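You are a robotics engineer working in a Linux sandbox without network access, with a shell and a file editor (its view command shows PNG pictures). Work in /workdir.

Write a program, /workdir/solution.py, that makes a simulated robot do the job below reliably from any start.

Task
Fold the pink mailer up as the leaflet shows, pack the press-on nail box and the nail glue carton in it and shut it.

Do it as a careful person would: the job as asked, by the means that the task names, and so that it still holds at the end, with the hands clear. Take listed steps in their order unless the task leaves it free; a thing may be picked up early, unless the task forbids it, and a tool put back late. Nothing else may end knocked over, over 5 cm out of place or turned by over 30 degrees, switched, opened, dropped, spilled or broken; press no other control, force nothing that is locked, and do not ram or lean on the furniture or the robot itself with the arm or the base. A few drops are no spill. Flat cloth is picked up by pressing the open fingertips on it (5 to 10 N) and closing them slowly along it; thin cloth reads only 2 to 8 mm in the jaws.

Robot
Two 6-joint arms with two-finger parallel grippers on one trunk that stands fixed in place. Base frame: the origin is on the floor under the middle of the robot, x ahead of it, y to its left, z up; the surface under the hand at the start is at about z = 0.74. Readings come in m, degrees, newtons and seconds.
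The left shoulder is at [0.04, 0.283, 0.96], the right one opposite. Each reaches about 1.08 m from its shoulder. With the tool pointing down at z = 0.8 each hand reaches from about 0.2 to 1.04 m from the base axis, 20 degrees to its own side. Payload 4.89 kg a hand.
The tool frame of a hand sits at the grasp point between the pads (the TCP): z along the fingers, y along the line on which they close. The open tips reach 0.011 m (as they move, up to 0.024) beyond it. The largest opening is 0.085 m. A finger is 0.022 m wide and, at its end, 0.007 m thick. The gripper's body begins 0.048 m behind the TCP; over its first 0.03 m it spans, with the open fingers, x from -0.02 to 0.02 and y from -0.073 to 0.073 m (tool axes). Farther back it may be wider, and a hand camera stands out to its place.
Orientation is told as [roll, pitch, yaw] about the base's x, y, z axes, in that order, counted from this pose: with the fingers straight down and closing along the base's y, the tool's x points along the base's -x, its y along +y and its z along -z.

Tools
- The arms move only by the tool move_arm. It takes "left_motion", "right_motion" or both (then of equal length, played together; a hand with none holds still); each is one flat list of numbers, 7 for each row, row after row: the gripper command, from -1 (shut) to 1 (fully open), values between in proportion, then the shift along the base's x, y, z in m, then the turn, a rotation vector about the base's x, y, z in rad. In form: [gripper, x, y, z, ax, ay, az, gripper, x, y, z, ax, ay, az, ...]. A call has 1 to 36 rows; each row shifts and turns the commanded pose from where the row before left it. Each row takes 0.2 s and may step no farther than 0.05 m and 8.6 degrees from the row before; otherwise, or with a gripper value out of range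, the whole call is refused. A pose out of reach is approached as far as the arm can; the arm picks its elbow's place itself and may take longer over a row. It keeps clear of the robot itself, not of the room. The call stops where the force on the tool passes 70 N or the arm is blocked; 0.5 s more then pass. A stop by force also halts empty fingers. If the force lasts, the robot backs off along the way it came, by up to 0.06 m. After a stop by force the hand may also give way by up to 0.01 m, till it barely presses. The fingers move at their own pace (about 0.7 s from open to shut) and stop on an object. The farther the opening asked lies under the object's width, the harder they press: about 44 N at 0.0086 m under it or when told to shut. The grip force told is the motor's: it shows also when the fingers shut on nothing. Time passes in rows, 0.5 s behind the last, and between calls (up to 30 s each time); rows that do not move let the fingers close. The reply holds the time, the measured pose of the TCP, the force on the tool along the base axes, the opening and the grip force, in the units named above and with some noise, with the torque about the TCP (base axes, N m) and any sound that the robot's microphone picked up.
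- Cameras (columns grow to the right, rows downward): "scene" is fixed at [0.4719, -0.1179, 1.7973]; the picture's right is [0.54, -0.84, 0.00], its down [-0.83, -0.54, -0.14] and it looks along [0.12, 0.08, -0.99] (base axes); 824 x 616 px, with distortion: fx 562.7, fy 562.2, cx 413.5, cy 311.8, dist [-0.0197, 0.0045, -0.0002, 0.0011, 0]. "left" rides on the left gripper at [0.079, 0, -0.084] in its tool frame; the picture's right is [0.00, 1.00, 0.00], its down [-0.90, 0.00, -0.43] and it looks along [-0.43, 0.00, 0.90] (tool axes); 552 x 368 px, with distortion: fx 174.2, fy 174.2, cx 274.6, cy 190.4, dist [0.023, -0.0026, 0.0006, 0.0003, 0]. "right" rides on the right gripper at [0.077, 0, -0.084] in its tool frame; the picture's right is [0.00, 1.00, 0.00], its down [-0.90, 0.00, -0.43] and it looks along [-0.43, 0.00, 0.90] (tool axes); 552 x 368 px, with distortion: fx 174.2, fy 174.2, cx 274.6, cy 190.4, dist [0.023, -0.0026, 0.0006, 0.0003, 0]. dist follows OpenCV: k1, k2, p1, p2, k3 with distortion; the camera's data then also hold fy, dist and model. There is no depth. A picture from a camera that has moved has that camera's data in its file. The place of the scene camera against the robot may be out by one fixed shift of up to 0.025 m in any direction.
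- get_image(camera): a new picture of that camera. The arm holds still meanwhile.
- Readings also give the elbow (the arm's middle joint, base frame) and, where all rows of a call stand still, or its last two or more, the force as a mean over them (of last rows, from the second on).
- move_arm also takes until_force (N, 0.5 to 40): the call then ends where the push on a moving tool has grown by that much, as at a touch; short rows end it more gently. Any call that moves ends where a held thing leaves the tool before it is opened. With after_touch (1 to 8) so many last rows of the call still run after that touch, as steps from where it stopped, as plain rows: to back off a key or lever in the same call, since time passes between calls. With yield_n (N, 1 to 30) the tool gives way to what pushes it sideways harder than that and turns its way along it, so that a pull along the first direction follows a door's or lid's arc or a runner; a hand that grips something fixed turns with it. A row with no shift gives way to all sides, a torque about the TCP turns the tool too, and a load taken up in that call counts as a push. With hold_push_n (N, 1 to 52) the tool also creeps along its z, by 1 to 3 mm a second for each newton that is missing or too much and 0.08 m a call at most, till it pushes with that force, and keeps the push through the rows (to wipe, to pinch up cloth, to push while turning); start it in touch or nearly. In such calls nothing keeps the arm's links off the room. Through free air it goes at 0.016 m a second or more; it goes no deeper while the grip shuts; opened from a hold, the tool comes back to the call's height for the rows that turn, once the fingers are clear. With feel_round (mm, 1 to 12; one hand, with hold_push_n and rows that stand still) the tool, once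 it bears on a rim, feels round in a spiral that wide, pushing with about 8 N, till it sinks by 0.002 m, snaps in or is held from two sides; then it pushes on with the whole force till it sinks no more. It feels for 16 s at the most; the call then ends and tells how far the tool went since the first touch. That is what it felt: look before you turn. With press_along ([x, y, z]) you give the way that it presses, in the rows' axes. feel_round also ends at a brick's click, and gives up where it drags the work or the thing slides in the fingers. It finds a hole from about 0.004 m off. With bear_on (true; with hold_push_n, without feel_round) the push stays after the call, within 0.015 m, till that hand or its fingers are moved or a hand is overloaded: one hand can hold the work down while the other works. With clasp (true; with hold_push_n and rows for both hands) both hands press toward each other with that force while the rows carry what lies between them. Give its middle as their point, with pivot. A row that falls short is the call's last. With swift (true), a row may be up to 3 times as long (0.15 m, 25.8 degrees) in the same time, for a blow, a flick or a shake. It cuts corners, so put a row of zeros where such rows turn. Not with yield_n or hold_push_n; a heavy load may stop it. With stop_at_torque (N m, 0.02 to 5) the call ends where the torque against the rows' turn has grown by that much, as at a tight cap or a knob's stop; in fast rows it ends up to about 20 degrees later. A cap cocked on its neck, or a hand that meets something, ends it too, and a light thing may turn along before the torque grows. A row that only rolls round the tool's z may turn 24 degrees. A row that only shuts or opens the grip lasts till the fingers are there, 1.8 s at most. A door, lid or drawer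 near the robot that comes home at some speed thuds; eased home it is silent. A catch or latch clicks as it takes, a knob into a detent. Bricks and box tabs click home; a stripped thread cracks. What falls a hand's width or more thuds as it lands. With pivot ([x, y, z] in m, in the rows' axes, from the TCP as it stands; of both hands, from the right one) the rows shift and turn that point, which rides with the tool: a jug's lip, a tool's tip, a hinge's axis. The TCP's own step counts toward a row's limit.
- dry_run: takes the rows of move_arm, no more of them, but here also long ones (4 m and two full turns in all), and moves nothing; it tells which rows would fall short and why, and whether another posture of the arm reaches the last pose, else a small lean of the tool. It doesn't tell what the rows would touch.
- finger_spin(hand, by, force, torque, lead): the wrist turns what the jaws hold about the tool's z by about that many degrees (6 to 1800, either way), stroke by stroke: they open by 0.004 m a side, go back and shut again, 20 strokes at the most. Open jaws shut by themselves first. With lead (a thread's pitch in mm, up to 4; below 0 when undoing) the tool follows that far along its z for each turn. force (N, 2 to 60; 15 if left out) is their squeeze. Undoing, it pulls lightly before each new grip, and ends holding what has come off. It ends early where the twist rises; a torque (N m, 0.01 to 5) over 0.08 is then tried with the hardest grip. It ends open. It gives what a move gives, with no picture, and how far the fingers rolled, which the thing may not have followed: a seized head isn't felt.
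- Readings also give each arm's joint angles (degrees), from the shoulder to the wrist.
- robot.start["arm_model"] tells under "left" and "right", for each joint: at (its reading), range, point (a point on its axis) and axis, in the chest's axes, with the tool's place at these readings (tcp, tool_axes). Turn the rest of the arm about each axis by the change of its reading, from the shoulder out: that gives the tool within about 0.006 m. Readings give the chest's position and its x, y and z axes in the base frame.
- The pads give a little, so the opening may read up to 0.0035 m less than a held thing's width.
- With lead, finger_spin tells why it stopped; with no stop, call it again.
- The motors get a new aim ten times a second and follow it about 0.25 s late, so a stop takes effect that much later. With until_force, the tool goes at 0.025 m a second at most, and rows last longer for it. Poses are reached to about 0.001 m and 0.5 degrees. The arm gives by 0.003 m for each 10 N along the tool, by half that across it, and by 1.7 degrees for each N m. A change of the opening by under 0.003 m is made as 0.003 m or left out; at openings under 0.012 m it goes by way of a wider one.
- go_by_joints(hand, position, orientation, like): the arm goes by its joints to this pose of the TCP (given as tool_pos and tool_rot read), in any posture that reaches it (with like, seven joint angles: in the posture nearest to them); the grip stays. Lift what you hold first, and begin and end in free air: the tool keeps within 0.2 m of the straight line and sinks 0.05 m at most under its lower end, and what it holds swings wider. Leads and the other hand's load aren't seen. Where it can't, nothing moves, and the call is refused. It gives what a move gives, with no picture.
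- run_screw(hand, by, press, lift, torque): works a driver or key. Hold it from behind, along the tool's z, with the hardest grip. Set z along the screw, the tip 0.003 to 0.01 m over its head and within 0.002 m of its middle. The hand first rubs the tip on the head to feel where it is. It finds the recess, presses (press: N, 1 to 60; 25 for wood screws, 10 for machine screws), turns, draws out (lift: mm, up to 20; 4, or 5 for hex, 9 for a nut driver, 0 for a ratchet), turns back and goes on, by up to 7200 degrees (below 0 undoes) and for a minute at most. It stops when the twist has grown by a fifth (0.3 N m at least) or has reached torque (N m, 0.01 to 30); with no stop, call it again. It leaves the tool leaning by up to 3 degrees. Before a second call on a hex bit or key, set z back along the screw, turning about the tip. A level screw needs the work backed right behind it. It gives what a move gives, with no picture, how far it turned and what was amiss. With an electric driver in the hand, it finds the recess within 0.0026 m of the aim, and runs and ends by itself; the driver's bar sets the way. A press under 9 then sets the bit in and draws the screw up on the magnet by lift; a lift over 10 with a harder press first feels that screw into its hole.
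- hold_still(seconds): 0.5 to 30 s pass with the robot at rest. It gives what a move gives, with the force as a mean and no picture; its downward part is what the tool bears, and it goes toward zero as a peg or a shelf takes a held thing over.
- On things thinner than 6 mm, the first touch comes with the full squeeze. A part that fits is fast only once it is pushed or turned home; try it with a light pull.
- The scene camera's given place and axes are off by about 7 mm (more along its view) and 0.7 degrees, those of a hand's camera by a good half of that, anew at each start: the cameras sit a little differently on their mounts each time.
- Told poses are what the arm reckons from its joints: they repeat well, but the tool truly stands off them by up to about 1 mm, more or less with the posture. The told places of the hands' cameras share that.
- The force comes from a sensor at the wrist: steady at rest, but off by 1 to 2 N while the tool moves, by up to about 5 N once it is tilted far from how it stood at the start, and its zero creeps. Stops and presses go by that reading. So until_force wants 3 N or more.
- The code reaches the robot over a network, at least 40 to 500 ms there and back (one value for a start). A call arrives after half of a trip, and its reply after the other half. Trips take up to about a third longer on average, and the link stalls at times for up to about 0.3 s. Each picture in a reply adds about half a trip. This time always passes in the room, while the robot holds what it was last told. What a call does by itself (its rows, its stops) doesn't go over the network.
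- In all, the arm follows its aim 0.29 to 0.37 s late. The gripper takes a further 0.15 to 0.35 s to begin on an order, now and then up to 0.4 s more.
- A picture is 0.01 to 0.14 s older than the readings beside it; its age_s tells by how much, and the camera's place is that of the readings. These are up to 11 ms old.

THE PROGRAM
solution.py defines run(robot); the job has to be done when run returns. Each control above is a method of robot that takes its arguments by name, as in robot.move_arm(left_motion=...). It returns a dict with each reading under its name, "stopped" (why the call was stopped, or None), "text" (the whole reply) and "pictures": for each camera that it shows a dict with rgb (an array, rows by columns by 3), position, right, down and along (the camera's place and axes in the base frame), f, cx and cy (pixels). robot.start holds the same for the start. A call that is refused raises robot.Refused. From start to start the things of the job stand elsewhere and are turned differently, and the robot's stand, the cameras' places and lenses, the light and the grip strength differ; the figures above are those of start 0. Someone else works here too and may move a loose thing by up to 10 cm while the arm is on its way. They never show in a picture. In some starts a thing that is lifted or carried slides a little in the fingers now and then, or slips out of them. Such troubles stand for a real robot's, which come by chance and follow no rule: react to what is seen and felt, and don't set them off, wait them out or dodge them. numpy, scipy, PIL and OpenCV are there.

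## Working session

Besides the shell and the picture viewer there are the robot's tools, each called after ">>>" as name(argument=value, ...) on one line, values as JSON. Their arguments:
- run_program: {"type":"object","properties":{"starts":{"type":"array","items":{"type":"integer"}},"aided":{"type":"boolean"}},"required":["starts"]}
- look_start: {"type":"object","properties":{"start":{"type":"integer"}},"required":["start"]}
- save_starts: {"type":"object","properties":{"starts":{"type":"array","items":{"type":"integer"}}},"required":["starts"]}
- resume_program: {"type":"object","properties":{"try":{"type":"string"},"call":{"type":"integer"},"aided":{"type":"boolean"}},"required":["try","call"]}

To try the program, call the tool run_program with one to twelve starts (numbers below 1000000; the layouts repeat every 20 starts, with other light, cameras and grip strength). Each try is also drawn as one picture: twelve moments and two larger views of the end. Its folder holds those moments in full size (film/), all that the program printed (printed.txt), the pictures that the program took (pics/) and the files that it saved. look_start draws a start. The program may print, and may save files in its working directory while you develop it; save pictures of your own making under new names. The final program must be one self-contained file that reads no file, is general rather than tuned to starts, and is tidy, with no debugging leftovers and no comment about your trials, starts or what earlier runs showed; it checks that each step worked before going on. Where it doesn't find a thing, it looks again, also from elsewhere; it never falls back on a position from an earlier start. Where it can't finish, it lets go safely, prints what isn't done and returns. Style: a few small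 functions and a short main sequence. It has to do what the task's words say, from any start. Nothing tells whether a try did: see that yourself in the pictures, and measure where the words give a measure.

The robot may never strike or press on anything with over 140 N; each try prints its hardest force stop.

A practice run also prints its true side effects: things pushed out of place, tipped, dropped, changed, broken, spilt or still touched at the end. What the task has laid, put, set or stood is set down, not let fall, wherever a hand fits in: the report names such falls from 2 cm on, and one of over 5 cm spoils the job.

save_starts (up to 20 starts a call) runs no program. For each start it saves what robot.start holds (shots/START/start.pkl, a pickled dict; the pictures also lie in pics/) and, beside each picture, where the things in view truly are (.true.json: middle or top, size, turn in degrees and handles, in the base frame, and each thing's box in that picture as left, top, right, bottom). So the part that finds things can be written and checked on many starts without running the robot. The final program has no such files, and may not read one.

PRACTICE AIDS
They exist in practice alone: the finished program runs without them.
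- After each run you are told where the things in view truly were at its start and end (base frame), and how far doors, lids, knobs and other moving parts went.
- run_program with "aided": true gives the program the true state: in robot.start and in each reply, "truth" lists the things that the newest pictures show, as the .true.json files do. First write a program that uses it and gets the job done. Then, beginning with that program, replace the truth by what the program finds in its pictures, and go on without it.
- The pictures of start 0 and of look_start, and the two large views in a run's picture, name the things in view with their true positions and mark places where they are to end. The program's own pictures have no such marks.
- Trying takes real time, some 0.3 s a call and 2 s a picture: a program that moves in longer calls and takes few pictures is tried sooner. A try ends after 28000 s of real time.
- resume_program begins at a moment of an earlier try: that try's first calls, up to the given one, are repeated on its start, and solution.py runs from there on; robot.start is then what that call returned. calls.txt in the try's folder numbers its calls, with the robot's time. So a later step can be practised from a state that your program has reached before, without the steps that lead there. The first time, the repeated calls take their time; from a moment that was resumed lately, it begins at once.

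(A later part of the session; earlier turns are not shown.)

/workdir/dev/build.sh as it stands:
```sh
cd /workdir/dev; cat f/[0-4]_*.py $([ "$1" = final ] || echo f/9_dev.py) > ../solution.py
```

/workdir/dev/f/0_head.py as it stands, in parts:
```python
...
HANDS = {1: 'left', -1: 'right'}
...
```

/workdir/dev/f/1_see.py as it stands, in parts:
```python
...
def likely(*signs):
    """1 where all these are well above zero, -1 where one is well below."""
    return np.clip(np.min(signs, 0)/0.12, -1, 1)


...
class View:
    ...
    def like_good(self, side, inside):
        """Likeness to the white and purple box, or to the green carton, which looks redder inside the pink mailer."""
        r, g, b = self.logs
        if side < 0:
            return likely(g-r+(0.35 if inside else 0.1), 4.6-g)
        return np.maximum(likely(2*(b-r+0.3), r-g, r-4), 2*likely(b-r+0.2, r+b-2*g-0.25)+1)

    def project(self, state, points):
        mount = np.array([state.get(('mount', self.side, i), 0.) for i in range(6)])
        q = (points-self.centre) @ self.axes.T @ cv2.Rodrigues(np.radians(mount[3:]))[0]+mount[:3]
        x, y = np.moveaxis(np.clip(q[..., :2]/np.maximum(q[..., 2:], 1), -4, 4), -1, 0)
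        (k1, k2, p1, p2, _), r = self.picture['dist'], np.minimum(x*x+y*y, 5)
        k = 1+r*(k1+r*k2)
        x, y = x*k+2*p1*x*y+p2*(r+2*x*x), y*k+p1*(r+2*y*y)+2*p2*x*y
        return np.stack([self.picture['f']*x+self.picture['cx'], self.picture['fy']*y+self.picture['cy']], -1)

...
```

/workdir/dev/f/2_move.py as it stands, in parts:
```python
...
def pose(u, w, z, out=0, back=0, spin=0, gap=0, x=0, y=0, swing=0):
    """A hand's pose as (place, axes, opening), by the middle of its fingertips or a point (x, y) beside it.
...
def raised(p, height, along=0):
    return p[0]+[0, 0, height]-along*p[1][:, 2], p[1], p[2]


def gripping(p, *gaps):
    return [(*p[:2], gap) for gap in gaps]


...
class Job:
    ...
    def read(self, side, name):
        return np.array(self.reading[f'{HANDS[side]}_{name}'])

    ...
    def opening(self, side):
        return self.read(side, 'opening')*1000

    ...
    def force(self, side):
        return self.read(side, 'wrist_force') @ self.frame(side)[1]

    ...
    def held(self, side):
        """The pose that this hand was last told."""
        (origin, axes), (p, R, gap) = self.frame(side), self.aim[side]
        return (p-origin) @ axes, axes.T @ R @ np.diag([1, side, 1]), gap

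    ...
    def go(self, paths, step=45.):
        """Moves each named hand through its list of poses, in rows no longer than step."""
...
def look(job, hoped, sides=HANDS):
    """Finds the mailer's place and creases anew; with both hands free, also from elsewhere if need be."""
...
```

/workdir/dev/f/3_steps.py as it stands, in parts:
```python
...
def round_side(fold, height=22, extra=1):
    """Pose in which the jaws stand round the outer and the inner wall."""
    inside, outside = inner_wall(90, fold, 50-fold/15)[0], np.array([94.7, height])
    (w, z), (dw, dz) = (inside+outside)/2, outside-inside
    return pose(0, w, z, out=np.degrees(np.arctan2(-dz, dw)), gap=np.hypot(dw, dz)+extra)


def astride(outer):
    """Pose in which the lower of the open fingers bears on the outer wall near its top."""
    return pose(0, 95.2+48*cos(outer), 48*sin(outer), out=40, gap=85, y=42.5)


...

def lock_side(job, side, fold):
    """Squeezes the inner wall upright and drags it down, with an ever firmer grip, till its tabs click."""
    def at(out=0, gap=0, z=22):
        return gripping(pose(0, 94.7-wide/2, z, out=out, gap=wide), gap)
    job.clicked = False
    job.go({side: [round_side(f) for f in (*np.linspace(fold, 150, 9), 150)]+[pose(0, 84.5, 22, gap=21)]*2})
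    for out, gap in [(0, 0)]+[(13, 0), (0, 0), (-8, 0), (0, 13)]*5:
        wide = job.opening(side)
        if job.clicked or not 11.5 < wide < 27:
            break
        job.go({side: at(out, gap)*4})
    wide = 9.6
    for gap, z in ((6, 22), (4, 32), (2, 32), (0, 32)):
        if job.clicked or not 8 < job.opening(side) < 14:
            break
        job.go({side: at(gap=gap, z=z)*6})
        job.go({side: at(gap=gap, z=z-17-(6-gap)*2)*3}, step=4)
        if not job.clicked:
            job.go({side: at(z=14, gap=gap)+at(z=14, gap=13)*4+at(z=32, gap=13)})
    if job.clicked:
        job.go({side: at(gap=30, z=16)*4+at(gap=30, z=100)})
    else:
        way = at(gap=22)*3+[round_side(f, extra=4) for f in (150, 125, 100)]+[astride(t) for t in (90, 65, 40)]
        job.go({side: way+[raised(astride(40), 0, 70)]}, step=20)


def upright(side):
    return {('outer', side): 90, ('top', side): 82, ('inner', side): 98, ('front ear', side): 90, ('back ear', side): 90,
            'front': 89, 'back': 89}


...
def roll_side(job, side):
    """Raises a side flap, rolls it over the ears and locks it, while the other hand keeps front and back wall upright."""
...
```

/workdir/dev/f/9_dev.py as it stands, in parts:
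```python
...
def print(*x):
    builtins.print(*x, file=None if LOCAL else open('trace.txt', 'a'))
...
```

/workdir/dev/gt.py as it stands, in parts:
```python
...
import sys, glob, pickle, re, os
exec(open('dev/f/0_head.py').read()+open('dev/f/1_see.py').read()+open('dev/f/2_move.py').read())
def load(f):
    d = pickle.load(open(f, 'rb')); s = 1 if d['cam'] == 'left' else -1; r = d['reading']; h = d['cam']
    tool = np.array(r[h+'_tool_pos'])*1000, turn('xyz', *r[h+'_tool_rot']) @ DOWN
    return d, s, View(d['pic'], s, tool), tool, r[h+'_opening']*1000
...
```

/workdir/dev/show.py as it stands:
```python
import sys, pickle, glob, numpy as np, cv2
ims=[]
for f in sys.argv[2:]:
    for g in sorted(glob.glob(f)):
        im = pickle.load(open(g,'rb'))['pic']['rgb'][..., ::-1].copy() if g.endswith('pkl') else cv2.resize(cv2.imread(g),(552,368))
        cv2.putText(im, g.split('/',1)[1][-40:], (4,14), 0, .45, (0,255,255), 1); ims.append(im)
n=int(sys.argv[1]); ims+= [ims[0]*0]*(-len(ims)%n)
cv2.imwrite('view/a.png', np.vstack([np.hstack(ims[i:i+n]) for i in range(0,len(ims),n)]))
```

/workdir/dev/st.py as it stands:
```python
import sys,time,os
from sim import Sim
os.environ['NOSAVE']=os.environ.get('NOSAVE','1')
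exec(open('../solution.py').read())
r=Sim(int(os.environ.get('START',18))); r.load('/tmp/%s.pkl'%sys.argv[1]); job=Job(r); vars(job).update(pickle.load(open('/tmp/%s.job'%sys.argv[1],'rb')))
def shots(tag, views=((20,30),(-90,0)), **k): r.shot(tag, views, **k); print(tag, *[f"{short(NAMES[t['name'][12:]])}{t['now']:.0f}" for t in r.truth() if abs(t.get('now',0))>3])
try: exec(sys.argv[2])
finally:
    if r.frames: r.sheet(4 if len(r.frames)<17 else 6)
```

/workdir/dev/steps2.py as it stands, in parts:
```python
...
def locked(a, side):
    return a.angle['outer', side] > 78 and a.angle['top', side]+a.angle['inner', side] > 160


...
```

```bash
cd /workdir; cat > dev/gt3.py <<'E'
import sys
exec(open('dev/gt.py').read().split("if __name__")[0])
np.set_printoptions(precision=2, suppress=True, linewidth=200)
for run in sys.argv[1:]:
  for cam in HANDS.values():
    out = []
    for f in sorted(glob.glob(f'runs/{run}/log*{cam}.pkl')):
        d, s, v, tool, gap = load(f)
        rgb = cv2.GaussianBlur(np.float32(d['pic']['rgb']), (0, 0), 0.8); m = rgb.min(2) > 40
        gain = np.median((np.exp(v.logs.transpose(1, 2, 0))-4)[m]/rgb[m], 0)
        out.append(f"{f.split('/log')[1][1:3]}:{gain[1]:.2f},{np.log(gain[0]/gain[1]):+.2f},{np.log(gain[2]/gain[1]):+.2f}")
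    print(run, cam, *out)
E
python3 dev/gt3.py 032_start1 035_start38; python3 dev/show.py 3 'runs/032_start1/log*pack-1_right*' 'runs/035_start4/log*pack1_left*' 'runs/035_start11/log*pack1_left*' 'runs/035_start25/log030*' | head; python3 - <<'E'
import cv2
im=cv2.imread('/workdir/view/a.png'); print(im.shape); cv2.imwrite('/workdir/view/a.png', cv2.resize(im, None, fx=.6, fy=.6, interpolation=cv2.INTER_AREA))
E
```

```text
032_start1 left 01:1.31,+0.06,-0.15 03:1.27,+0.06,-0.15 05:1.16,+0.06,-0.15 07:1.20,+0.06,-0.15 09:1.32,+0.06,-0.14 11:1.22,+0.06,-0.15 12:1.26,+0.06,-0.15 14:1.32,+0.06,-0.14 16:1.24,+0.06,-0.15 18:1.18,+0.06,-0.15 20:1.08,+0.06,-0.15 22:1.15,+0.06,-0.15 23:1.24,+0.06,-0.14 25:1.34,+0.06,-0.14 27:1.31,+0.06,-0.14 33:1.28,+0.06,-0.14 35:1.13,+0.06,-0.15 36:1.16,+0.06,-0.14 37:1.35,+0.06,-0.17 38:1.35,+0.06,-0.15 39:1.14,+0.06,-0.14 41:1.29,+0.06,-0.14 43:1.22,+0.06,-0.14 46:1.31,+0.06,-0.14
032_start1 right 02:0.80,+0.73,-0.50 04:0.81,+0.72,-0.48 06:0.78,+0.75,-0.52 08:0.79,+0.75,-0.52 10:0.86,+0.73,-0.51 13:0.86,+0.73,-0.51 15:0.90,+0.72,-0.51 17:0.92,+0.72,-0.51 19:0.89,+0.72,-0.51 21:0.83,+0.74,-0.52 24:0.77,+0.76,-0.52 26:0.92,+0.72,-0.50 28:0.94,+0.72,-0.50 29:0.96,+0.72,-0.48 30:1.06,+0.72,-0.48 31:0.97,+0.71,-0.49 32:0.99,+0.72,-0.49 34:0.91,+0.72,-0.49 40:0.90,+0.72,-0.49 42:0.94,+0.72,-0.49 44:0.91,+0.72,-0.49 45:0.81,+0.74,-0.51 47:0.77,+0.76,-0.52
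035_start38 left 01:1.27,+0.04,-0.10 03:1.32,+0.04,-0.12 05:1.21,+0.04,-0.10 07:1.22,+0.04,-0.10 09:1.09,+0.04,-0.11 10:1.11,+0.04,-0.11 12:1.18,+0.04,-0.10 14:1.18,+0.04,-0.10 16:1.15,+0.04,-0.10 18:1.13,+0.04,-0.10 20:1.24,+0.04,-0.10 21:1.16,+0.04,-0.10 23:1.19,+0.04,-0.10 25:1.22,+0.04,-0.10 31:1.18,+0.04,-0.10 33:1.23,+0.04,-0.10 34:1.24,+0.04,-0.10 35:1.27,+0.04,-0.12 36:1.31,+0.03,-0.10 37:1.13,+0.04,-0.10 39:1.19,+0.04,-0.10 41:1.16,+0.04,-0.10 44:1.25,+0.04,-0.10
035_start38 right 02:1.12,-0.03,-0.08 04:1.10,-0.03,-0.08 06:1.08,-0.03,-0.08 08:1.19,-0.04,-0.08 11:1.23,-0.04,-0.09 13:1.33,-0.04,-0.09 15:1.06,-0.04,-0.10 17:1.17,-0.04,-0.09 19:1.14,-0.04,-0.09 22:1.20,-0.04,-0.08 24:1.19,-0.04,-0.08 26:1.14,-0.04,-0.09 27:1.21,-0.04,-0.08 28:1.18,-0.04,-0.07 29:1.20,-0.04,-0.07 30:1.18,-0.04,-0.07 32:1.13,-0.04,-0.09 38:1.16,-0.04,-0.09 40:1.28,-0.04,-0.08 42:1.22,-0.04,-0.08 43:1.09,-0.04,-0.09 45:1.15,-0.03,-0.09
(2576, 1656, 3)
```

View /workdir/view/a.png

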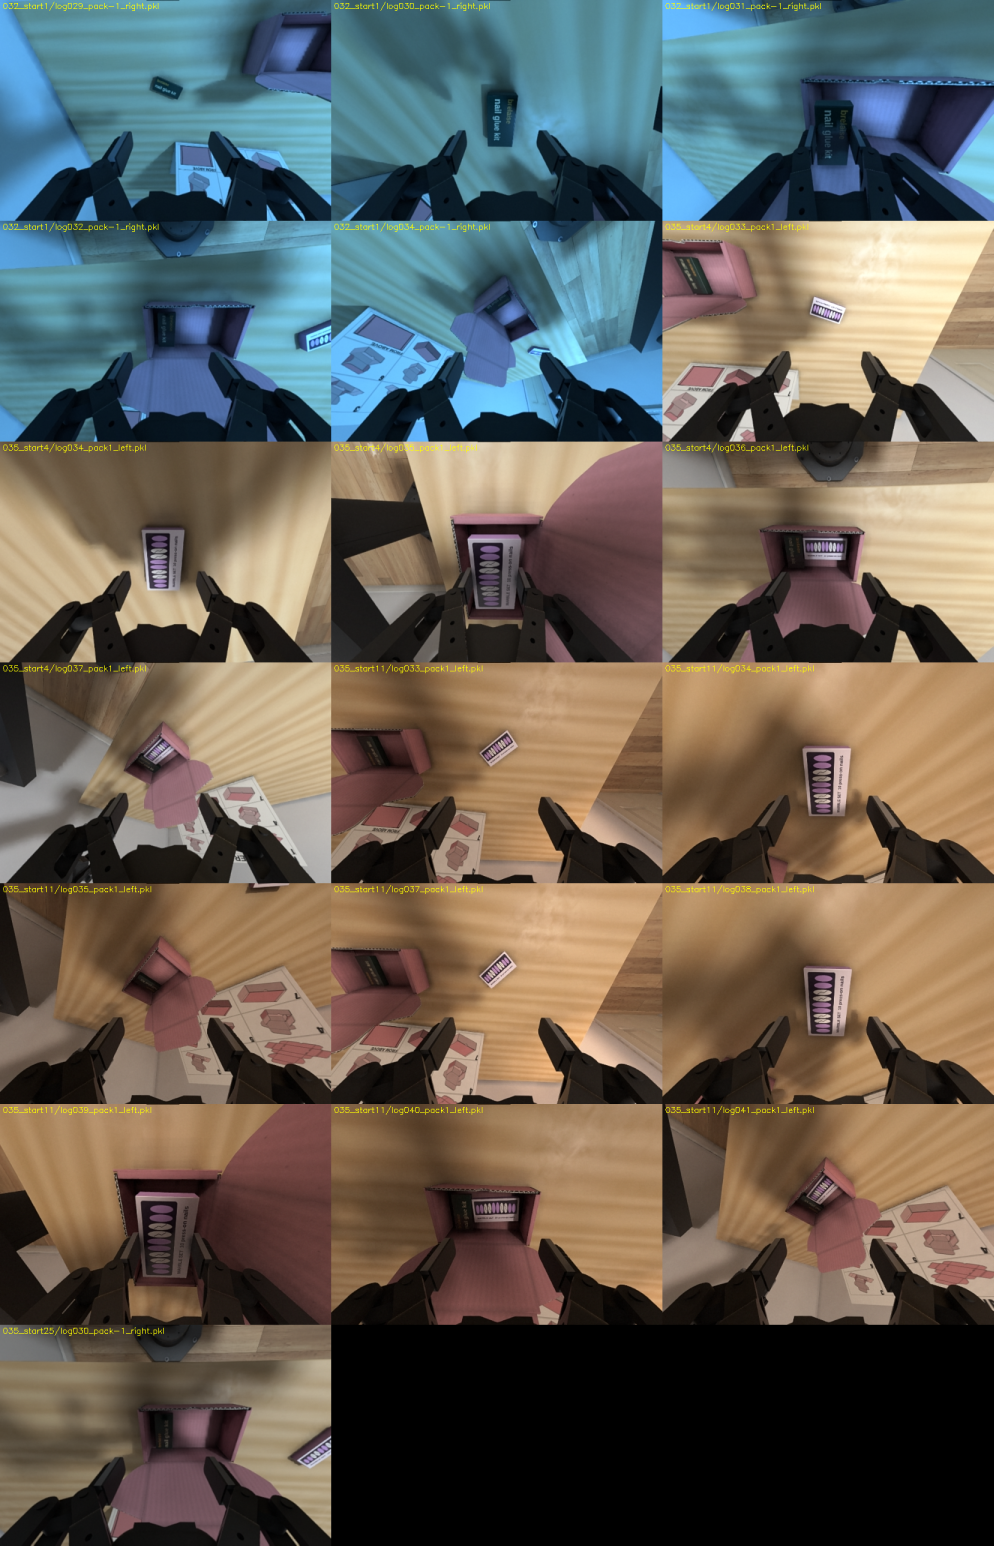

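```bash
cd /workdir; t() { python3 dev/gt2.py 1 "
def like_good(self, side, inside):
    r, g, b = self.logs
    return $1
View.like_good = like_good" | grep -E 'high|in |hand' | cut -c1-220 | sed "s/^/$2 /"; }
t 'np.maximum(likely(2*(b-r+0.3), r-g+0.05, r-4), 2*likely(b-r+0.2, r+b-2*g-0.25)+1)' A > /tmp/a.txt &
t 'np.maximum(likely(2*(b-r+0.3), r-g, r-4), 3*likely(b-r+0.2, r+b-2*g-0.25)+2)' B; wait; cat /tmp/a.txt
t 'np.maximum(np.minimum(likely(2*(b-r+0.3), r-4), 0.5), 3*likely(b-r+0.2, r+b-2*g-0.25)+2)' C > /tmp/a.txt &
t 'np.maximum(np.minimum(likely(2*(b-r+0.3), r-4), 0.3), 2*likely(b-r+0.25, r+b-2*g-0.2)+1)' D; wait; cat /tmp/a.txt
```

```text
B high 21 low [(1.43, '_start4'), (2.09, '_start3'), (2.14, 'start39')] false [(0.9, 'start11'), (0.81, 'start38'), (0.78, 'start10')] err [2.0, 2.3, 3.0, 3.2] yaw [0.5, 1.0, 1.5]
B hand 21 low [(1.48, 'start14'), (1.54, 'start15'), (1.56, 'start27')] false [(-0.28, 'start20'), (-0.39, 'start10'), (-0.39, 'start13')] err [4.0, 4.0, 4.1, 4.2] yaw [1.5, 2.0, 2.0]
B in 21 low [(1.59, 'start39'), (1.66, 'start14'), (1.87, 'start20')] false [(-0.3, 'start10'), (-0.32, 'start12'), (-0.33, 'start15')] err [3.2, 3.3, 3.4, 6.4] yaw [3.5, 4.0, 8.5]
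A high 21 low [(1.14, '_start4'), (1.7, '_start3'), (1.72, 'start39')] false [(0.96, 'start11'), (0.95, 'start10'), (0.81, 'start38')] err [2.0, 2.3, 3.0, 3.2] yaw [0.5, 0.5, 1.0]
A hand 21 low [(1.17, 'start27'), (1.19, 'start14'), (1.2, 'start15')] false [(-0.25, 'start20'), (-0.38, 'start15'), (-0.39, 'start10')] err [4.0, 4.0, 4.1, 4.2] yaw [1.0, 1.5, 2.0]
A in 21 low [(1.25, 'start39'), (1.32, 'start14'), (1.44, 'start20')] false [(-0.29, 'start10'), (-0.31, 'start12'), (-0.32, 'start15')] err [2.3, 2.4, 2.5, 2.7] yaw [2.5, 3.0, 3.5]
D high 21 low [(1.13, '_start4'), (1.4, '_start3'), (1.43, '_start1')] false [(0.54, 'start11'), (0.48, '_start2'), (0.48, 'start29')] err [2.1, 2.3, 3.0, 3.2] yaw [0.5, 0.5, 0.5]
D hand 21 low [(1.19, 'start14'), (1.24, 'start12'), (1.24, 'start15')] false [(-0.32, 'start20'), (-0.39, 'start15'), (-0.4, 'start10')] err [4.4, 4.4, 4.5, 5.0] yaw [2.0, 2.0, 3.0]
D in 21 low [(1.22, 'start39'), (1.27, 'start14'), (1.33, '_start8')] false [(-0.35, 'start10'), (-0.35, 'start12'), (-0.36, 'start13')] err [4.2, 4.3, 5.3, 9.3] yaw [2.5, 2.5, 5.5]
C high 21 low [(1.29, '_start4'), (1.78, '_start3'), (1.84, 'start39')] false [(0.69, 'start11'), (0.63, '_start2'), (0.62, 'start38')] err [2.0, 2.3, 3.0, 3.2] yaw [0.5, 0.5, 1.5]
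C hand 21 low [(1.36, 'start14'), (1.43, 'start15'), (1.47, 'start27')] false [(-0.3, 'start20'), (-0.39, 'start10'), (-0.39, 'start15')] err [4.0, 4.1, 4.2, 5.0] yaw [1.0, 1.0, 2.0]
C in 21 low [(1.42, 'start39'), (1.47, 'start14'), (1.66, '_start8')] false [(-0.33, 'start10'), (-0.34, 'start12'), (-0.35, 'start13')] err [3.7, 4.0, 4.2, 7.3] yaw [3.5, 4.0, 8.5]
```

```bash
cd /workdir; grep -vE '^[0-9]+ ' runs/035_start11/trace.txt | sed -n '/^pack-1/,/^fold_wing1/p' | cut -c1-150; for s in 13 20 36 39; do echo == $s; grep -vE '^[0-9]+ ' runs/035_start$s/trace.txt | grep -E '^roll_side|^press|STOP|SHORT' | cut -c1-150; done; for r in runs/035_start*; do echo $r $(grep -E '^ (prise)' $r/trace.txt | awk '{print $2}') $(grep -E '^raise_front' $r/trace.txt | awk '{print $NF}') $(grep -E '^shut ' $r/trace.txt | cut -d']' -f2) $(grep -c SHORT $r/trace.txt) $(grep -E '^  good.*span70' $r/trace.txt | sed 's/.*s[0-9.]* \[/[/; s/err.*z/z/; s/\.0//g') minq $(grep -oE ' q[0-9.]+' $r/trace.txt | sort | head -1); done
```

```text
pack-1 c162 p32 t368 499,75,1 q0.89 [+2.2 -1.2 +0.1]
  good1 span520 z17 s1.83 [-3.0, 313.0, -52.0] err +1 +3 +0 z16 tilt0
  good1 span130 z17 s1.95 [-3.0, 313.0, -52.0] err +1 +3 +0 z16 tilt0
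 STOP 168 fetch:820 stopped in row 3 (left hand): the held thing left the tool; the commanded pose is now the 
pack: the press-on nail box is not in the jaws
pack1 c174 p36 t387 THUD 500,75,1 q0.91 [+2.6 -1.4 +0.1]
  good1 span520 z17 s1.82 [0.0, 316.0, -46.0] err +2 +2 +1 z16 tilt0
  good1 span130 z17 s1.97 [0.0, 316.0, -46.0] err +2 +2 +1 z16 tilt0
  good1 span30 z94 s1.63 [-3.0, 29.0, -90.0] err +0 +2 +2 z94 tilt0
  good1 span70 z20 s1.64 [0.0, 25.0, -88.0] err +2 -0 +0 z20 tilt0
pack1 c190 p42 t412 504,76,-1 q0.91 [+2.1 -0.6 +0.4]
fold_wing1 c198 p44 t433 508,76,-0 q0.93 [+2.5 -0.9 +0.5] lW89
== 13
 STOP 32 raise_front:500 stopped in row 3 (left hand): the held thing left the tool; the commanded pose is now the 
roll_side1. c103 p20 t220 491,7,1 q0.88 [+0.3 +0.2 +0.0] lO36
 STOP 110 lock_side:685 stopped in row 13 (left hand): the held thing left the tool; the commanded pose is now the
roll_side1 c129 p22 t298 493,10,1 q0.93 [-0.5 +0.7 +0.2] B59 lO52 lT37 lI71 rFE81 rBE73
 STOP 140 roll_side:750 stopped in row 33 (right hand): the held thing left the tool; the commanded pose is now th
roll_side1 c174 p24 t426 490,11,-1 q0.72 [+2.0 +0.9 -0.2] F80 B83 lFE83/90 lBE83/90 lO90 lT41/71 lI72/108 lW5/1 rFE81/73 rBE73/58
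press_home1 c184 p26 t444 CLICK 488,11,-1 q0.92 [-0.4 +0.6 +0.5] F91 B86 lFE90 lBE90 lT83/88 lI98/91
roll_side-1 c206 p28 t500 CLICK 488,10,-0 q0.94 [-0.2 +0.3 -0.3] lW2 rFE91 rBE90 rO88 rT83 rI98
== 20
 STOP 28 raise_front:500 stopped in row 3 (right hand): the held thing left the tool; the commanded pose is now the
roll_side-1. c100 p20 t206 522,-41,0 q0.94 [-1.7 +0.2 +0.1] rO38
 STOP 107 lock_side:685 stopped in row 13 (right hand): the held thing left the tool; the commanded pose is now th
roll_side-1 c126 p22 t286 523,-43,-0 q0.91 [-1.8 -0.6 -0.1] B58 lFE82/78 lBE78 rO52 rT36 rI72
 STOP 128 roll_side:739 stopped in row 18 (left hand): the held thing left the tool; the commanded pose is now the
roll_side-1 c158 p24 t382 524,-46,-0 q0.91 [-1.4 -0.5 -0.3] lFE82/71 lBE78/70
 STOP 160 roll_side:739 stopped in row 19 (left hand): the held thing left the tool; the commanded pose is now the
roll_side-1 c186 p26 t472 CLICK 530,-48,-0 q0.92 [-1.4 -0.2 -0.0] F89 B88 lFE82/62 rFE91 rBE90 rO90 rT83 rI98
roll_side1 c208 p28 t528 CLICK 529,-48,0 q0.93 [-2.2 +0.1 +0.1] lFE90 lBE90 lO89 lT83 lI98
== 36
roll_side1. c96 p20 t200 493,78,0 q0.95 [-0.1 -1.0 +0.1] lO37
 STOP 103 lock_side:685 stopped in row 13 (left hand): the held thing left the tool; the commanded pose is now the
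roll_side1 c119 p22 t270 494,80,0 q0.89 [+0.9 -0.2 +0.2] B58 lO49 lT31/39 lI76/69 rFE82/77
 STOP 121 roll_side:739 stopped in row 19 (right hand): the held thing left the tool; the commanded pose is now th
roll_side1 c151 p24 t366 495,81,1 q0.72 [+0.6 -0.4 -0.4] F78/82 B82 lFE81/89 lBE80/90 lO88 lT43/74 lI72/105
press_home1 c160 p26 t382 CLICK 494,80,1 q0.94 [+0.3 -0.5 -0.4] F92/87 B86 lFE85/89 lBE90 lT83/87 lI98/92
 STOP 177 lock_side:690 stopped in row 4 (right hand): the held thing left the tool; the commanded pose is now the
roll_side-1 c185 p28 t442 CLICK 495,80,0 q0.95 [+0.5 -0.8 -0.6] rFE91 rBE90 rO89 rT83 rI98
 STOP 251 close_lid:916 stopped in row 18 (left hand): the held thing left the tool; the commanded pose is now the
== 39
roll_side-1. c98 p20 t221 484,-25,-0 q0.96 [-1.6 +0.3 -0.2] rO38
 STOP 105 lock_side:685 stopped in row 13 (right hand): the held thing left the tool; the commanded pose is now th
roll_side-1 c130 p22 t316 486,-25,-0 q0.78 [-0.5 -0.2 +0.5] F92/82 B82 rFE83/89 rBE77/90 rO89 rT44/75 rI72/104
press_home-1 c140 p24 t335 CLICK 485,-25,-0 q0.95 [-0.8 -0.2 +0.6] F91 B86 rFE90 rBE90 rT83/90 rI98/89
roll_side1 c166 p26 t403 CLICK 485,-25,-0 q0.94 [-0.7 -0.2 +0.5] lFE90 lBE90 lO89 lT83 lI98
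runs/035_start11 True F51 L95 tuck82 0 [-29, 50, 3] z20 tilt0 [0, 25, -88] z20 tilt0 minq q0.85
runs/035_start13 False True F50 L98/91 tuck88 0 [3, 49, -0] z20 tilt0 [-1, 25, 89] z20 tilt0 minq q0.72
runs/035_start20 True F50 L98/91 tuck88 0 [3, 53, 0] z20 tilt0 [-3, 23, -89] z20 tilt0 minq q0.86
runs/035_start25 False False True F51 L98/91 tuck88 0 [4, 51, -1] z20 tilt0 [1, 24, 87] z20 tilt0 minq q0.89
runs/035_start27 True F52 L90 tuck85 0 [1, 51, -0] z20 tilt0 [-2, 20, -90] z20 tilt0 minq q0.88
runs/035_start29 False True F51 L99/91 tuck88 0 [3, 51, -1] z20 tilt0 [1, 25, 86] z20 tilt0 minq q0.89
runs/035_start36 True F50 L98/91 tuck88 0 [1, 50, 0] z20 tilt0 [-2, 23, 89] z20 tilt0 minq q0.72
runs/035_start37 False True F50 0 minq q0.90
runs/035_start38 True F50 L99/91 tuck88 0 [-2, 49, -2] z20 tilt0 [-1, 26, -90] z20 tilt0 minq q0.86
runs/035_start39 True F50 L94 tuck83 0 [0, 50, -0] z20 tilt0 [-4, 24, 86] z20 tilt0 minq q0.78
runs/035_start4 True F51 L99/91 tuck88 0 [7, 49, -1] z20 tilt0 [-1, 23, 89] z20 tilt0 minq q0.89
runs/035_start8 True F51 L98/91 tuck88 rT83/88 rI98/92 0 [5, 49, -2] z20 tilt0 [-0, 24, -90] z20 tilt0 minq q0.92
```

```bash
cd /workdir; f() { awk -v a=$2 -v b=$3 '$1+0>=a && $1+0<=b && /^[0-9]/' runs/035_start$1/trace.txt | sed 's/the commanded pose.*//; s/stopped: //; s/stopped in row/@/; s/the held thing left the tool/LEFT/' | cut -c1-140; }; f 20 101 184; echo; f 39 103 138
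```

```text
101 roll_side:739 t221.5 | F[0,1,5] o49.1 g0 | F[-1,0,0] o0.0 g26
102 roll_side:741 t223.6 | F[0,1,6] o49.1 g1 | F[-1,2,0] o0.0 g27
103 roll_side:743 t235.2 | F[-1,0,11] o30.0 g0 | F[-1,2,1] o0.0 g26
104 curl_side:662 t237.9 | F[-1,0,12] o30.0 g0 | F[0,1,3] o0.0 g27
105 curl_side:663 t241.1 | F[0,1,11] o30.0 g0 | F[-1,0,0] o74.9 g0
106 curl_side:664 t244.6 | F[-1,0,11] o30.0 g0 | F[-1,1,1] o69.8 g1
107 lock_side:685 t248.1 | F[0,1,6] o29.3 g0 | F[0,1,0] o21.1 g0 @ 13 (right hand): LEFT; 
108 lock_side:685 t248.9 | F[-2,0,16] o30.4 g2 | F[0,-2,0] o21.1 g1
109 lock_side:690 t250.8 | F[-1,1,14] o30.4 g1 | F[0,6,0] o9.4 g33
110 lock_side:695 t252.7 | F[-1,-1,13] o30.4 g1 | F[0,-6,0] o9.4 g8
111 lock_side:696 t254.7 | F[-2,0,13] o30.4 g0 | F[1,-3,13] o9.4 g8
112 lock_side:698 t257.0 | F[-1,2,13] o30.4 g0 | F[1,-1,-1] o13.3 g1
113 lock_side:695 t259.3 | F[-2,-1,13] o30.4 g0 | F[1,-3,0] o9.7 g23
114 lock_side:696 t261.6 | F[0,-1,12] o30.0 g0 | F[-5,5,30] o9.4 g22
115 lock_side:698 t263.8 | F[-1,1,12] o30.4 g0 | F[-1,-1,-1] o13.7 g1
116 lock_side:695 t266.1 | F[-1,1,12] o30.4 g0 | F[1,1,-1] o9.4 g23
117 lock_side:696 t268.6 | F[0,-1,11] o30.4 g0 | F[-4,7,32] o9.4 g24
118 lock_side:698 t271.1 | F[-1,2,11] o30.4 g0 | F[0,-1,-1] o13.7 g1
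119 lock_side:695 t273.3 | F[0,1,12] o30.4 g0 | F[0,3,0] o9.4 g33
120 lock_side:696 t276.0 | F[0,0,10] o30.4 g0 | F[-9,8,44] o9.4 g32
121 lock_side:698 t278.3 | F[-1,1,11] o30.4 g0 | F[0,-1,-1] o13.3 g1
122 lock_side:703 t282.8 | F[0,1,10] o30.4 g0 | F[-1,0,0] o84.6 g0
123 roll_side:755 t284.0 | F[0,0,-1] o28.1 g0 | F[-1,0,0] o84.6 g0
124 views_from:393 t286.1 | F[0,1,-1] o85.0 g0 | F[-1,1,0] o84.6 g0
127 roll_side:722 t289.4 | F[0,1,0] o85.0 g0 | F[-1,0,0] o0.0 g26
128 roll_side:739 t297.1 | F[0,2,5] o55.4 g0 | F[-1,0,0] o0.0 g25 @ 18 (left hand): LEFT; 
129 roll_side:739 t303.1 | F[0,0,7] o49.1 g0 | F[0,0,0] o0.0 g26
130 roll_side:743 t310.6 | F[-1,0,12] o29.3 g0 | F[-1,0,0] o0.0 g26
131 press_ridge:672 t314.3 | F[-1,1,13] o29.3 g0 | F[-1,1,1] o0.0 g25
132 press_ridge:674 t318.1 | F[-1,1,12] o28.9 g0 | F[0,1,1] o0.0 g22
133 press:446 t320.0 | F[0,0,11] o28.9 g0 | F[-5,3,22] o0.0 g23
134 press:446 t321.5 | F[0,0,11] o28.9 g0 | F[-10,5,40] o0.0 g22
135 press:446 t322.6 | F[0,0,11] o28.9 g0 | F[-11,5,45] o0.0 g23
136 press_ridge:676 t327.2 | F[0,1,12] o28.9 g0 | F[-1,1,0] o0.0 g25
137 press_ridge:677 t328.3 | F[-1,1,12] o28.9 g0 | F[-1,0,0] o0.0 g25
138 roll_side:750 t336.8 | F[-1,0,12] o29.3 g0 | F[0,1,0] o44.5 g1
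139 roll_side:750 t337.7 | F[-1,0,12] o29.3 g0 | F[0,1,0] o44.5 g0
140 lock_side:685 t342.2 | F[-1,0,12] o29.3 g0 | F[0,-1,0] o21.8 g1
141 lock_side:690 t344.3 | F[-1,1,12] o29.3 g0 | F[0,5,1] o9.4 g33
142 lock_side:695 t346.2 | F[-1,-1,12] o29.3 g0 | F[1,-5,0] o9.4 g9
143 lock_side:696 t348.3 | F[-1,-1,12] o29.3 g0 | F[-1,-3,13] o9.4 g9
144 lock_side:698 t350.6 | F[-1,2,11] o29.3 g0 | F[0,-1,-1] o12.9 g1
145 lock_side:695 t352.8 | F[-1,0,11] o29.3 g0 | F[0,-2,0] o9.7 g15
146 lock_side:696 t355.7 | F[-1,-1,11] o29.3 g0 | F[-2,4,22] o9.4 g17
147 lock_side:698 t358.0 | F[-1,1,11] o29.3 g0 | F[0,-2,-1] o13.7 g1
148 lock_side:695 t360.4 | F[-1,1,11] o29.3 g0 | F[0,3,0] o9.4 g22
149 lock_side:696 t363.5 | F[-1,0,10] o29.3 g0 | F[-2,7,27] o9.4 g20
150 lock_side:698 t365.8 | F[-1,3,11] o29.3 g0 | F[0,0,-2] o13.7 g1
151 lock_side:695 t368.3 | F[-1,3,10] o29.3 g0 | F[-1,4,0] o9.4 g25
152 lock_side:696 t371.0 | F[0,0,10] o29.3 g0 | F[-4,8,36] o9.4 g26
153 lock_side:698 t373.2 | F[-1,2,9] o29.3 g0 | F[0,0,-1] o13.7 g1
154 lock_side:703 t377.7 | F[0,1,8] o29.3 g0 | F[-1,0,0] o85.0 g0
155 roll_side:755 t379.6 | F[-1,0,0] o30.0 g0 | F[-1,1,0] o85.0 g0
156 views_from:393 t381.6 | F[-1,1,-1] o84.6 g0 | F[0,1,-1] o85.0 g0
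159 roll_side:722 t385.1 | F[-1,0,0] o85.0 g0 | F[0,1,0] o0.0 g24
160 roll_side:739 t404.6 | F[0,1,5] o48.0 g0 | F[-1,0,0] o0.0 g24 @ 19 (left hand): LEFT; 
161 roll_side:739 t405.5 | F[0,1,8] o48.8 g0 | F[-1,0,0] o0.0 g24
162 roll_side:743 t417.0 | F[-1,0,16] o30.4 g1 | F[0,0,0] o0.0 g24
163 press_ridge:672 t420.6 | F[0,0,14] o30.0 g0 | F[-1,1,0] o0.0 g24
164 press_ridge:674 t424.5 | F[-1,0,15] o30.8 g1 | F[0,1,2] o0.0 g23
165 press:446 t426.4 | F[-2,0,15] o30.4 g0 | F[-3,5,23] o0.0 g23
166 press:446 t427.9 | F[-1,0,14] o30.4 g1 | F[-7,6,37] o0.0 g23
167 press:446 t428.9 | F[-1,0,14] o30.4 g1 | F[-8,6,45] o0.0 g23
168 press_ridge:676 t433.6 | F[0,0,14] o30.4 g0 | F[-1,0,0] o0.0 g24
169 press_ridge:677 t434.7 | F[-1,1,15] o30.4 g0 | F[-1,0,0] o0.0 g24
170 roll_side:750 t442.6 | F[-1,0,14] o30.8 g1 | F[0,1,0] o44.9 g1
171 roll_side:750 t443.4 | F[-1,0,13] o30.8 g0 | F[0,1,0] o44.9 g0
172 lock_side:685 t447.3 | F[-1,-1,12] o31.2 g0 | F[0,-1,0] o21.5 g1
173 lock_side:690 t449.2 | F[-1,0,10] o31.2 g0 | F[1,3,1] o9.4 g33
174 lock_side:695 t451.1 | F[-1,-1,10] o31.2 g0 | F[1,-4,0] o9.4 g8
175 lock_side:696 t453.1 | F[-1,-1,9] o31.2 g1 | F[-1,-2,12] o9.4 g9
176 lock_side:698 t455.4 | F[-1,1,9] o31.2 g0 | F[0,0,0] o12.9 g0
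177 lock_side:695 t457.7 | F[-1,0,10] o31.2 g0 | F[0,-2,0] o9.4 g16
178 lock_side:696 t460.0 | F[-1,0,9] o31.2 g0 | F[-1,3,20] o9.4 g16
179 lock_side:698 t462.2 | F[0,1,10] o31.2 g0 | F[0,0,0] o12.9 g0
180 lock_side:695 t464.5 | F[-1,0,10] o31.2 g0 | F[0,0,0] o9.7 g24
181 lock_side:696 t467.0 | F[0,0,9] o30.8 g0 | F[-4,3,32] o9.7 g24 heard: click, click
182 lock_side:700 t468.9 | F[-1,1,10] o31.2 g0 | F[0,0,0] o30.4 g0
183 roll_side:755 t470.2 | F[0,1,-1] o28.5 g0 | F[0,0,0] o30.4 g0
184 views_from:393 t472.2 | F[0,1,-1] o84.6 g0 | F[0,1,0] o85.0 g0

103 curl_side:663 t251.7 | F[0,1,12] o29.6 g1 | F[0,0,1] o73.6 g0
104 curl_side:664 t255.4 | F[0,1,12] o29.6 g0 | F[0,1,2] o70.0 g0
105 lock_side:685 t259.2 | F[0,1,5] o27.6 g0 | F[0,0,0] o21.6 g5 @ 13 (right hand): LEFT; 
106 lock_side:685 t260.2 | F[-1,1,17] o30.0 g1 | F[-5,2,5] o21.6 g6
107 lock_side:690 t262.3 | F[-1,0,16] o30.4 g1 | F[-3,3,7] o21.2 g19
108 lock_side:690 t264.9 | F[-1,1,16] o30.4 g1 | F[-2,4,6] o17.6 g22
109 lock_side:690 t266.8 | F[-1,0,16] o30.4 g1 | F[-2,3,4] o17.6 g23
110 lock_side:690 t269.1 | F[-1,1,16] o30.4 g1 | F[-2,7,6] o19.6 g20
111 lock_side:690 t270.8 | F[-1,0,15] o30.4 g1 | F[0,4,3] o14.4 g4
112 lock_side:690 t273.3 | F[-1,0,14] o30.4 g1 | F[0,-5,2] o16.0 g22
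113 lock_side:690 t275.2 | F[-1,1,14] o30.0 g1 | F[-1,6,0] o9.2 g19
114 lock_side:695 t277.3 | F[-1,0,14] o30.0 g1 | F[0,-2,0] o9.2 g7
115 lock_side:696 t279.5 | F[0,0,14] o30.0 g0 | F[-1,-1,8] o9.2 g7
116 lock_side:698 t282.7 | F[0,1,12] o31.6 g0 | F[-1,-1,-1] o13.2 g1
117 lock_side:695 t286.9 | F[0,1,12] o31.6 g0 | F[-1,-1,0] o10.0 g13
118 lock_side:696 t289.3 | F[0,-1,11] o32.0 g0 | F[-1,5,13] o9.2 g11
119 lock_side:698 t292.5 | F[0,0,11] o30.8 g0 | F[-1,0,-1] o12.8 g0
120 lock_side:695 t295.2 | F[0,1,13] o31.2 g0 | F[-1,2,0] o9.2 g16
121 lock_side:696 t297.9 | F[-1,1,12] o31.2 g1 | F[0,4,17] o9.2 g15
122 lock_side:698 t300.3 | F[0,1,12] o31.2 g1 | F[-1,0,0] o13.6 g0
123 lock_side:695 t302.8 | F[-1,1,13] o31.2 g1 | F[0,2,1] o9.2 g22
124 lock_side:696 t305.6 | F[0,1,12] o31.2 g0 | F[-1,5,22] o9.2 g22
125 lock_side:698 t307.8 | F[0,1,13] o31.2 g1 | F[-1,0,0] o13.2 g0
126 lock_side:703 t312.5 | F[0,1,13] o31.2 g1 | F[0,1,0] o85.2 g0
127 roll_side:755 t314.1 | F[1,0,0] o28.0 g0 | F[0,1,1] o85.2 g0
128 views_from:393 t316.4 | F[0,0,0] o85.2 g0 | F[0,1,0] o85.2 g0
131 press_ridge:672 t320.9 | F[1,0,1] o85.2 g0 | F[0,0,0] o0.0 g16
132 press_ridge:674 t323.6 | F[0,0,0] o85.2 g0 | F[0,0,0] o0.0 g17
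133 press:446 t325.6 | F[0,0,1] o85.2 g0 | F[-7,3,30] o0.0 g12 heard: click, click
134 press:446 t327.1 | F[0,1,1] o85.2 g0 | F[-10,2,38] o0.0 g12
135 press:446 t328.4 | F[1,0,0] o85.2 g0 | F[-11,2,44] o0.0 g12
136 press_ridge:676 t331.8 | F[0,0,0] o85.2 g0 | F[-1,0,0] o0.0 g17
137 press_ridge:677 t333.1 | F[0,0,0] o85.2 g0 | F[0,1,0] o0.0 g16
138 views_from:393 t335.2 | F[0,0,1] o85.2 g0 | F[0,1,0] o85.2 g0
```

```bash
cd /workdir; cat dev/res.py; sed -n 20,50p dev/sim.py | cut -c1-330; for r in runs/035_start*; do echo $r $(grep -E 'click' $r/trace.txt | awk '{print $2}'); done; grep -n "job.go" solution.py | sed -n '/68[0-9]:\|69[0-9]:\|70[0-9]:/p' | cut -c1-120
```

```text
import sys, pickle, glob, subprocess
subprocess.run('sh /workdir/dev/build.sh', shell=True)
jobs = {}
for spec in sys.argv[1].split(','):
    run, n = spec.split(':'); r = pickle.load(open(glob.glob(f'/workdir/runs/{run}/log{int(n):03d}_*.pkl')[0], 'rb'))
    jobs[r['reading']['time']] = r['job']; print(run, 'call', r['call'], r['tag'], r['reading']['time'])
code = open(sys.argv[2]).read() if sys.argv[2].endswith('.py') else sys.argv[2]
open('/workdir/solution.py', 'a').write(f'''
JOBS = pickle.loads({pickle.dumps(jobs)!r})
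def run(robot):
    job = Job(robot); saved = JOBS[min(JOBS, key=lambda t: abs(t-robot.start['time']))]
    vars(job).update({{k: v for k, v in saved.items()}}); D.step = 'resumed'
    globals()["job"] = job; exec({code!r}, globals())
''')
        P[f'{n} outer wall'] = ('floor', (0, s*93.2), ax, [(u, s*v) for u, v in [(-55.5, 93.2), (55.5, 93.2), (55.5, 152.4), (-55.5, 152.4)]], 111)
        P[f'{n} wall top'] = (f'{n} outer wall', (0, s*152.4), ax, [(u, s*v) for u, v in [(-52, 152.4), (52, 152.4), (52, 159.1), (-52, 159.1)]], 104)
        P[f'{n} inner wall'] = (f'{n} wall top', (0, s*159.1), ax, [(u, s*v) for u, v in [(-51, 159.1), (51, 159.1), (48.5, 216.5), (-48.5, 216.5)]], 102)
        P[f'{n} lid wing'] = ('lid', (164, s*82), ax, [(u, s*v) for u, v in [(116, 82), (120, 94), (128, 106), (143, 120), (162, 131), (196, 131), (212, 82)]], 96)
    return P
def hand_xml(h, bit):
    ct = f'contype="{bit}" conaffinity="{1|(6^bit)}"'
    def box(p, s, n, rgba='.2 .2 .2 1', extra=''): return f'<geom name="{h}_{n}" type="box" pos="{S(np.array(p)/1e3)}" size="{S(np.array(s)/1e3)}" {ct} rgba="{rgba}" mass="0.01" friction="{MU}" priority="1" {extra}/>'
    def bar(a, b, hx, hy, n):
        a, b = np.array(a, float), np.array(b, float); d = b-a
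        return box((0, *(a+b)/2), (hx, hy, np.linalg.norm(d)/2+3), n, extra=f'euler="{-np.arctan2(d[0], d[1])} 0 0"')
    x = f'<body name="{h}" gravcomp="1"><freejoint name="{h}"/><inertial pos="0 0 0" mass="3" diaginertia=".03 .03 .03"/><body name="{h}_base" pos="0 0 -0.0484" gravcomp="1">'
    x += f'<geom name="{h}_body" type="cylinder" pos="0 0 .006" size=".0375 .056" {ct} rgba=".3 .3 .3 1" mass=".01"/>'
    x += box((0, 0, 70), (24, 30, 9), 'neck')+box((0, 0, 83), (17, 16, 7), 'palm')
    x += box((79, 0, 50), (14, 14, 11), 'cam', '.1 .1 .4 1', 'euler="0 -0.445 0"')+box((52, 0, 44), (20, 4, 4), 'strut')
    for k, q in (('a', '1 0 0 0'), ('b', '0 0 0 1')):
        j = lambda n, e: f'<joint name="{h}_{n}{k}" axis="1 0 0" {e} solimplimit="0.95 0.99 0.001" solreflimit="0.005 1"/>'
        x += f'<body quat="{q}" gravcomp="1"><body pos="0 0.0306 0.0549" gravcomp="1">'+j('driver', 'range="0 0.8" armature="0.005" damping="0.1"')+bar((0, 0), (31.5, -4.5), 9, 6, 'drv'+k)
        x += f'<body name="{h}_coupler{k}" pos="0 0.0315 -0.0045" gravcomp="1">'+j('coupler', 'range="-1.57 0" armature="0.001"')+bar((0, 0), (6, 48), 13.5, 5.5, 'cpl'+k)+'</body></body>'
        x += '<body pos="0 0.0132 0.0609" gravcomp="1">'+j('spring', 'range="-0.297 0.8" armature="0.001" stiffness="0.05" springref="2.62" damping="0.00125"')+bar((0, 0), (37, 44), 19, 5.5, 'knk'+k)
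        x += f'<body name="{h}_follower{k}" pos="0 0.055 0.0375" gravcomp="1">'+j('follower', 'range="-0.873 0.873" armature="0.001" pos="0 -0.018 0.0065"')+bar((0, 0), (-14, 12), 13.5, 5, 'fol'+k)
        x += box((0, -15.7, 29), (7.5, 3, 15.5), 'back'+k)+box((0, -22.2, 32.27), (11, 3.5, 18.75), 'pad'+k, '.6 .6 .6 1')+'</body></body></body>'
    return x+'</body></body>'
class Refused(Exception): pass
class Sim:
    Refused = Refused
    def __init__(s, start=9, keep=0.55, tau=0.22, mu_table=0.4, shift=(0, 0, 0)):
        s.keep, s.tau = keep, tau; s.lag = .16; s.soft = False
        st = pickle.load(open(f'/workdir/shots/{start}/start.pkl', 'rb')); s.model = st['arm_model']; T = {}
        for c in ('scene', 'left', 'right'):
            for t in json.load(open(f'/workdir/shots/{start}/pics/000_{c}.true.json'))['things']: T[t['name']] = t
runs/035_start11 lock_side:690 lock_side:690
runs/035_start13 press:446 lock_side:696
runs/035_start20 lock_side:696 lock_side:696
runs/035_start25 lock_side:696 lock_side:690
runs/035_start27 lock_side:696 lock_side:690
runs/035_start29 lock_side:696 lock_side:696
runs/035_start36 press:446 lock_side:690
runs/035_start37 lock_side:690 lock_side:696
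runs/035_start38 lock_side:690 lock_side:696
runs/035_start39 press:446 lock_side:696
runs/035_start4 lock_side:696 lock_side:690
runs/035_start8 lock_side:696 lock_side:696
685:    job.go({side: [round_side(f) for f in (*np.linspace(fold, 150, 9), 150)]+[pose(0, 84.5, 22, gap=21)]*2})
690:        job.go({side: at(out, gap)*4})
695:        job.go({side: at(gap=gap, z=z)*6})
696:        job.go({side: at(gap=gap, z=z-17-(6-gap)*2)*3}, step=4)
698:            job.go({side: at(z=14, gap=gap)+at(z=14, gap=13)*4+at(z=32, gap=13)})
700:        job.go({side: at(gap=30, z=16)*4+at(gap=30, z=100)})
703:        job.go({side: way+[raised(astride(40), 0, 70)]}, step=20)
```

```bash
cd /workdir; python3 - <<'E'
p='dev/f/3_steps.py'; s=open(p).read()
a=s.index('def lock_side'); b=s.index('def upright')
s=s[:a]+'''def lock_side(job, side, fold):
    """Squeezes and rocks the inner wall upright; unless its tabs click, leans the hand and presses the ridge with the palm."""
    def at(gap, out=0, z=22, wide=9.6, **lean):
        return gripping(pose(-lean.get('back', 0)*0.85, 94.7-wide/2, z, out=out, gap=wide, **lean), gap)
    job.clicked = False
    job.go({side: [round_side(f) for f in (*np.linspace(fold, 150, 9), 150)]+[pose(0, 84.5, 22, gap=21)]*2})
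    for out, gap in [(0, 0)]+[(13, 0), (0, 0), (-8, 0), (0, 13)]*5:
        if job.clicked or not 11.5 < job.opening(side) < 27:
            break
        job.go({side: at(gap, out, wide=job.opening(side))*4})
    if not job.clicked and 8 < job.opening(side) < 14:
        leaning = at(6, z=32, back=-45)
        job.go({side: at(13)*4+at(13, z=32, back=-45)+leaning*6})
        press(job, side, *leaning, 45, job.force(side)[2])
        job.go({side: at(6, z=24, back=-45)+at(13, z=24, back=-45)*4+at(13, z=32, back=-45)+at(13)})
    if job.clicked:
        job.go({side: at(30)*4+at(30, z=100)})
    else:
        way = at(22)*3+[round_side(f, extra=4) for f in (150, 125, 100)]+[astride(t) for t in (90, 65, 40)]
        job.go({side: way+[raised(astride(40), 0, 70)]}, step=20)


'''+s[b:]
open(p,'w').write(s)
p='dev/f/1_see.py'; s=open(p).read()
a=s.index('        if side < 0:\n            return likely(g-r'); b=s.index('    def project')
s=s[:a]+'''        if side < 0:
            return np.minimum(likely(g-r+0.35 if inside else (g+b)/2-r+0.2), np.maximum(likely(4.6-g), 0.2))
        return np.maximum(np.minimum(likely(2*(b-r+0.3), r-4), 0.5), 3*likely(b-r+0.2, r+b-2*g-0.25)+2)

'''+s[b:]
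s=s.replace('or to the green carton, which looks redder inside the pink mailer."""','or to the green carton, which may glare and looks redder inside the mailer."""')
open(p,'w').write(s)
E
sh dev/build.sh; cat > /tmp/h.py <<'E'
import sys
side=int(os.environ.get('SIDE',-1))
_p=press
def press(job,side,*a):
    shots('pre',((90*side,5),(0,10)),span=.3,at=(0,85*side,60)); _p(job,side,*a); shots('pressed',((90*side,5),(0,10)),span=.3,at=(0,85*side,60)); print(job.force(side).round(), job.held(side)[0].round())
for k in range(2):
    look(job, roll_side(job,side))
    if job.locked[side]: break
E
cd dev; (HARD=1.2 MU=0.65 timeout 280 python3 st.py roll_side-1 "$(cat /tmp/h.py)" > /tmp/h1.txt 2>&1 &) ; SIDE=1 HARD=1.35 MU=0.65 timeout 280 python3 st.py roll_side1 "$(cat /tmp/h.py)" > /tmp/h2.txt 2>&1; sleep 8; cat /tmp/h1.txt; echo ------; cat /tmp/h2.txt
```

```text
   [sim 175.6] contact right inner wall / right_fola 1.2 N
roll_side-1. c9 p1 t185 494,-66,-0 q0.97 [-0.1 -0.2 -0.1] F64 B61 lFE81/85 lBE79 rFE81/85 rBE78 rO41
   [sim 190.4] contact left_cpla / lid 0.5 N
roll_side-1 c21 p3 t214 493,-53,-0 q0.96 [+0.0 -0.2 -0.0] rO43 rT22/0 rI38/62
   [sim 225.7] contact left lid wing / left_cpla 0.4 N
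   [sim 239.8] contact right inner wall / right_knka 1.1 N
   [sim 241.3] contact right inner wall / right_knkb 0.3 N
roll_side-1 c36 p5 t249 492,11,-0 q0.93 [-0.1 -0.4 -0.1] lFE33/85 rO32 rT5/33 rI39/14
------
   [sim 228.1] contact left front ear / left_knkb 2.6 N
   [sim 231.9] contact left inner wall / left_cplb 4.6 N
pre F87 B88 lFE90 lBE90 lO90 lT59 lI121 rFE90 rBE90 rO89 rT85 rI94
   [sim 257.7] contact left wall top / left_palm 3.3 N
pressed F87 B88 lFE90 lBE90 lO90 lT62 lI118 rFE90 rBE90 rO89 rT85 rI94
[-8. -4. 41.] [21. 90. 28.]
roll_side1 c23 p2 t272 498,-59,-3 q0.96 [-0.7 -0.2 -0.1] F87 B86 lFE81/85 lBE78/87 lO43 lT35/30 lI59/66 rFE91 rBE90 rO88 rT83 rI98
pre F88 B88 lFE90 lBE90 lO90 lT39 lI69 rFE90 rBE90 rO89 rT85 rI94
pressed F88 B88 lFE90 lBE90 lO88 lT91 lI61 rFE90 rBE90 rO89 rT85 rI94
[ 0. -3. 43.] [-6. 90. 70.]
   [sim 303.4] arms 19 mm apart, links 5,6
   [sim 304.3] contact left_cplb / right_cplb 2.6 N
pre F87 B88 lFE90 lBE90 lO90 lT68 lI112 rFE90 rBE90 rO89 rT85 rI94
   [sim 316.7] left tabs click
pressed F87 B88 lFE90 lBE90 lO89 lT91 lI90 rFE90 rBE90 rO89 rT85 rI94
[-6. -3. 40.] [21. 90. 26.]
roll_side1 c46 p4 t328 CLICK 497,-59,-3 q0.96 [-0.7 -0.0 -0.1] lFE91 lBE90 lO88 lT83/76 lI98/103
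```

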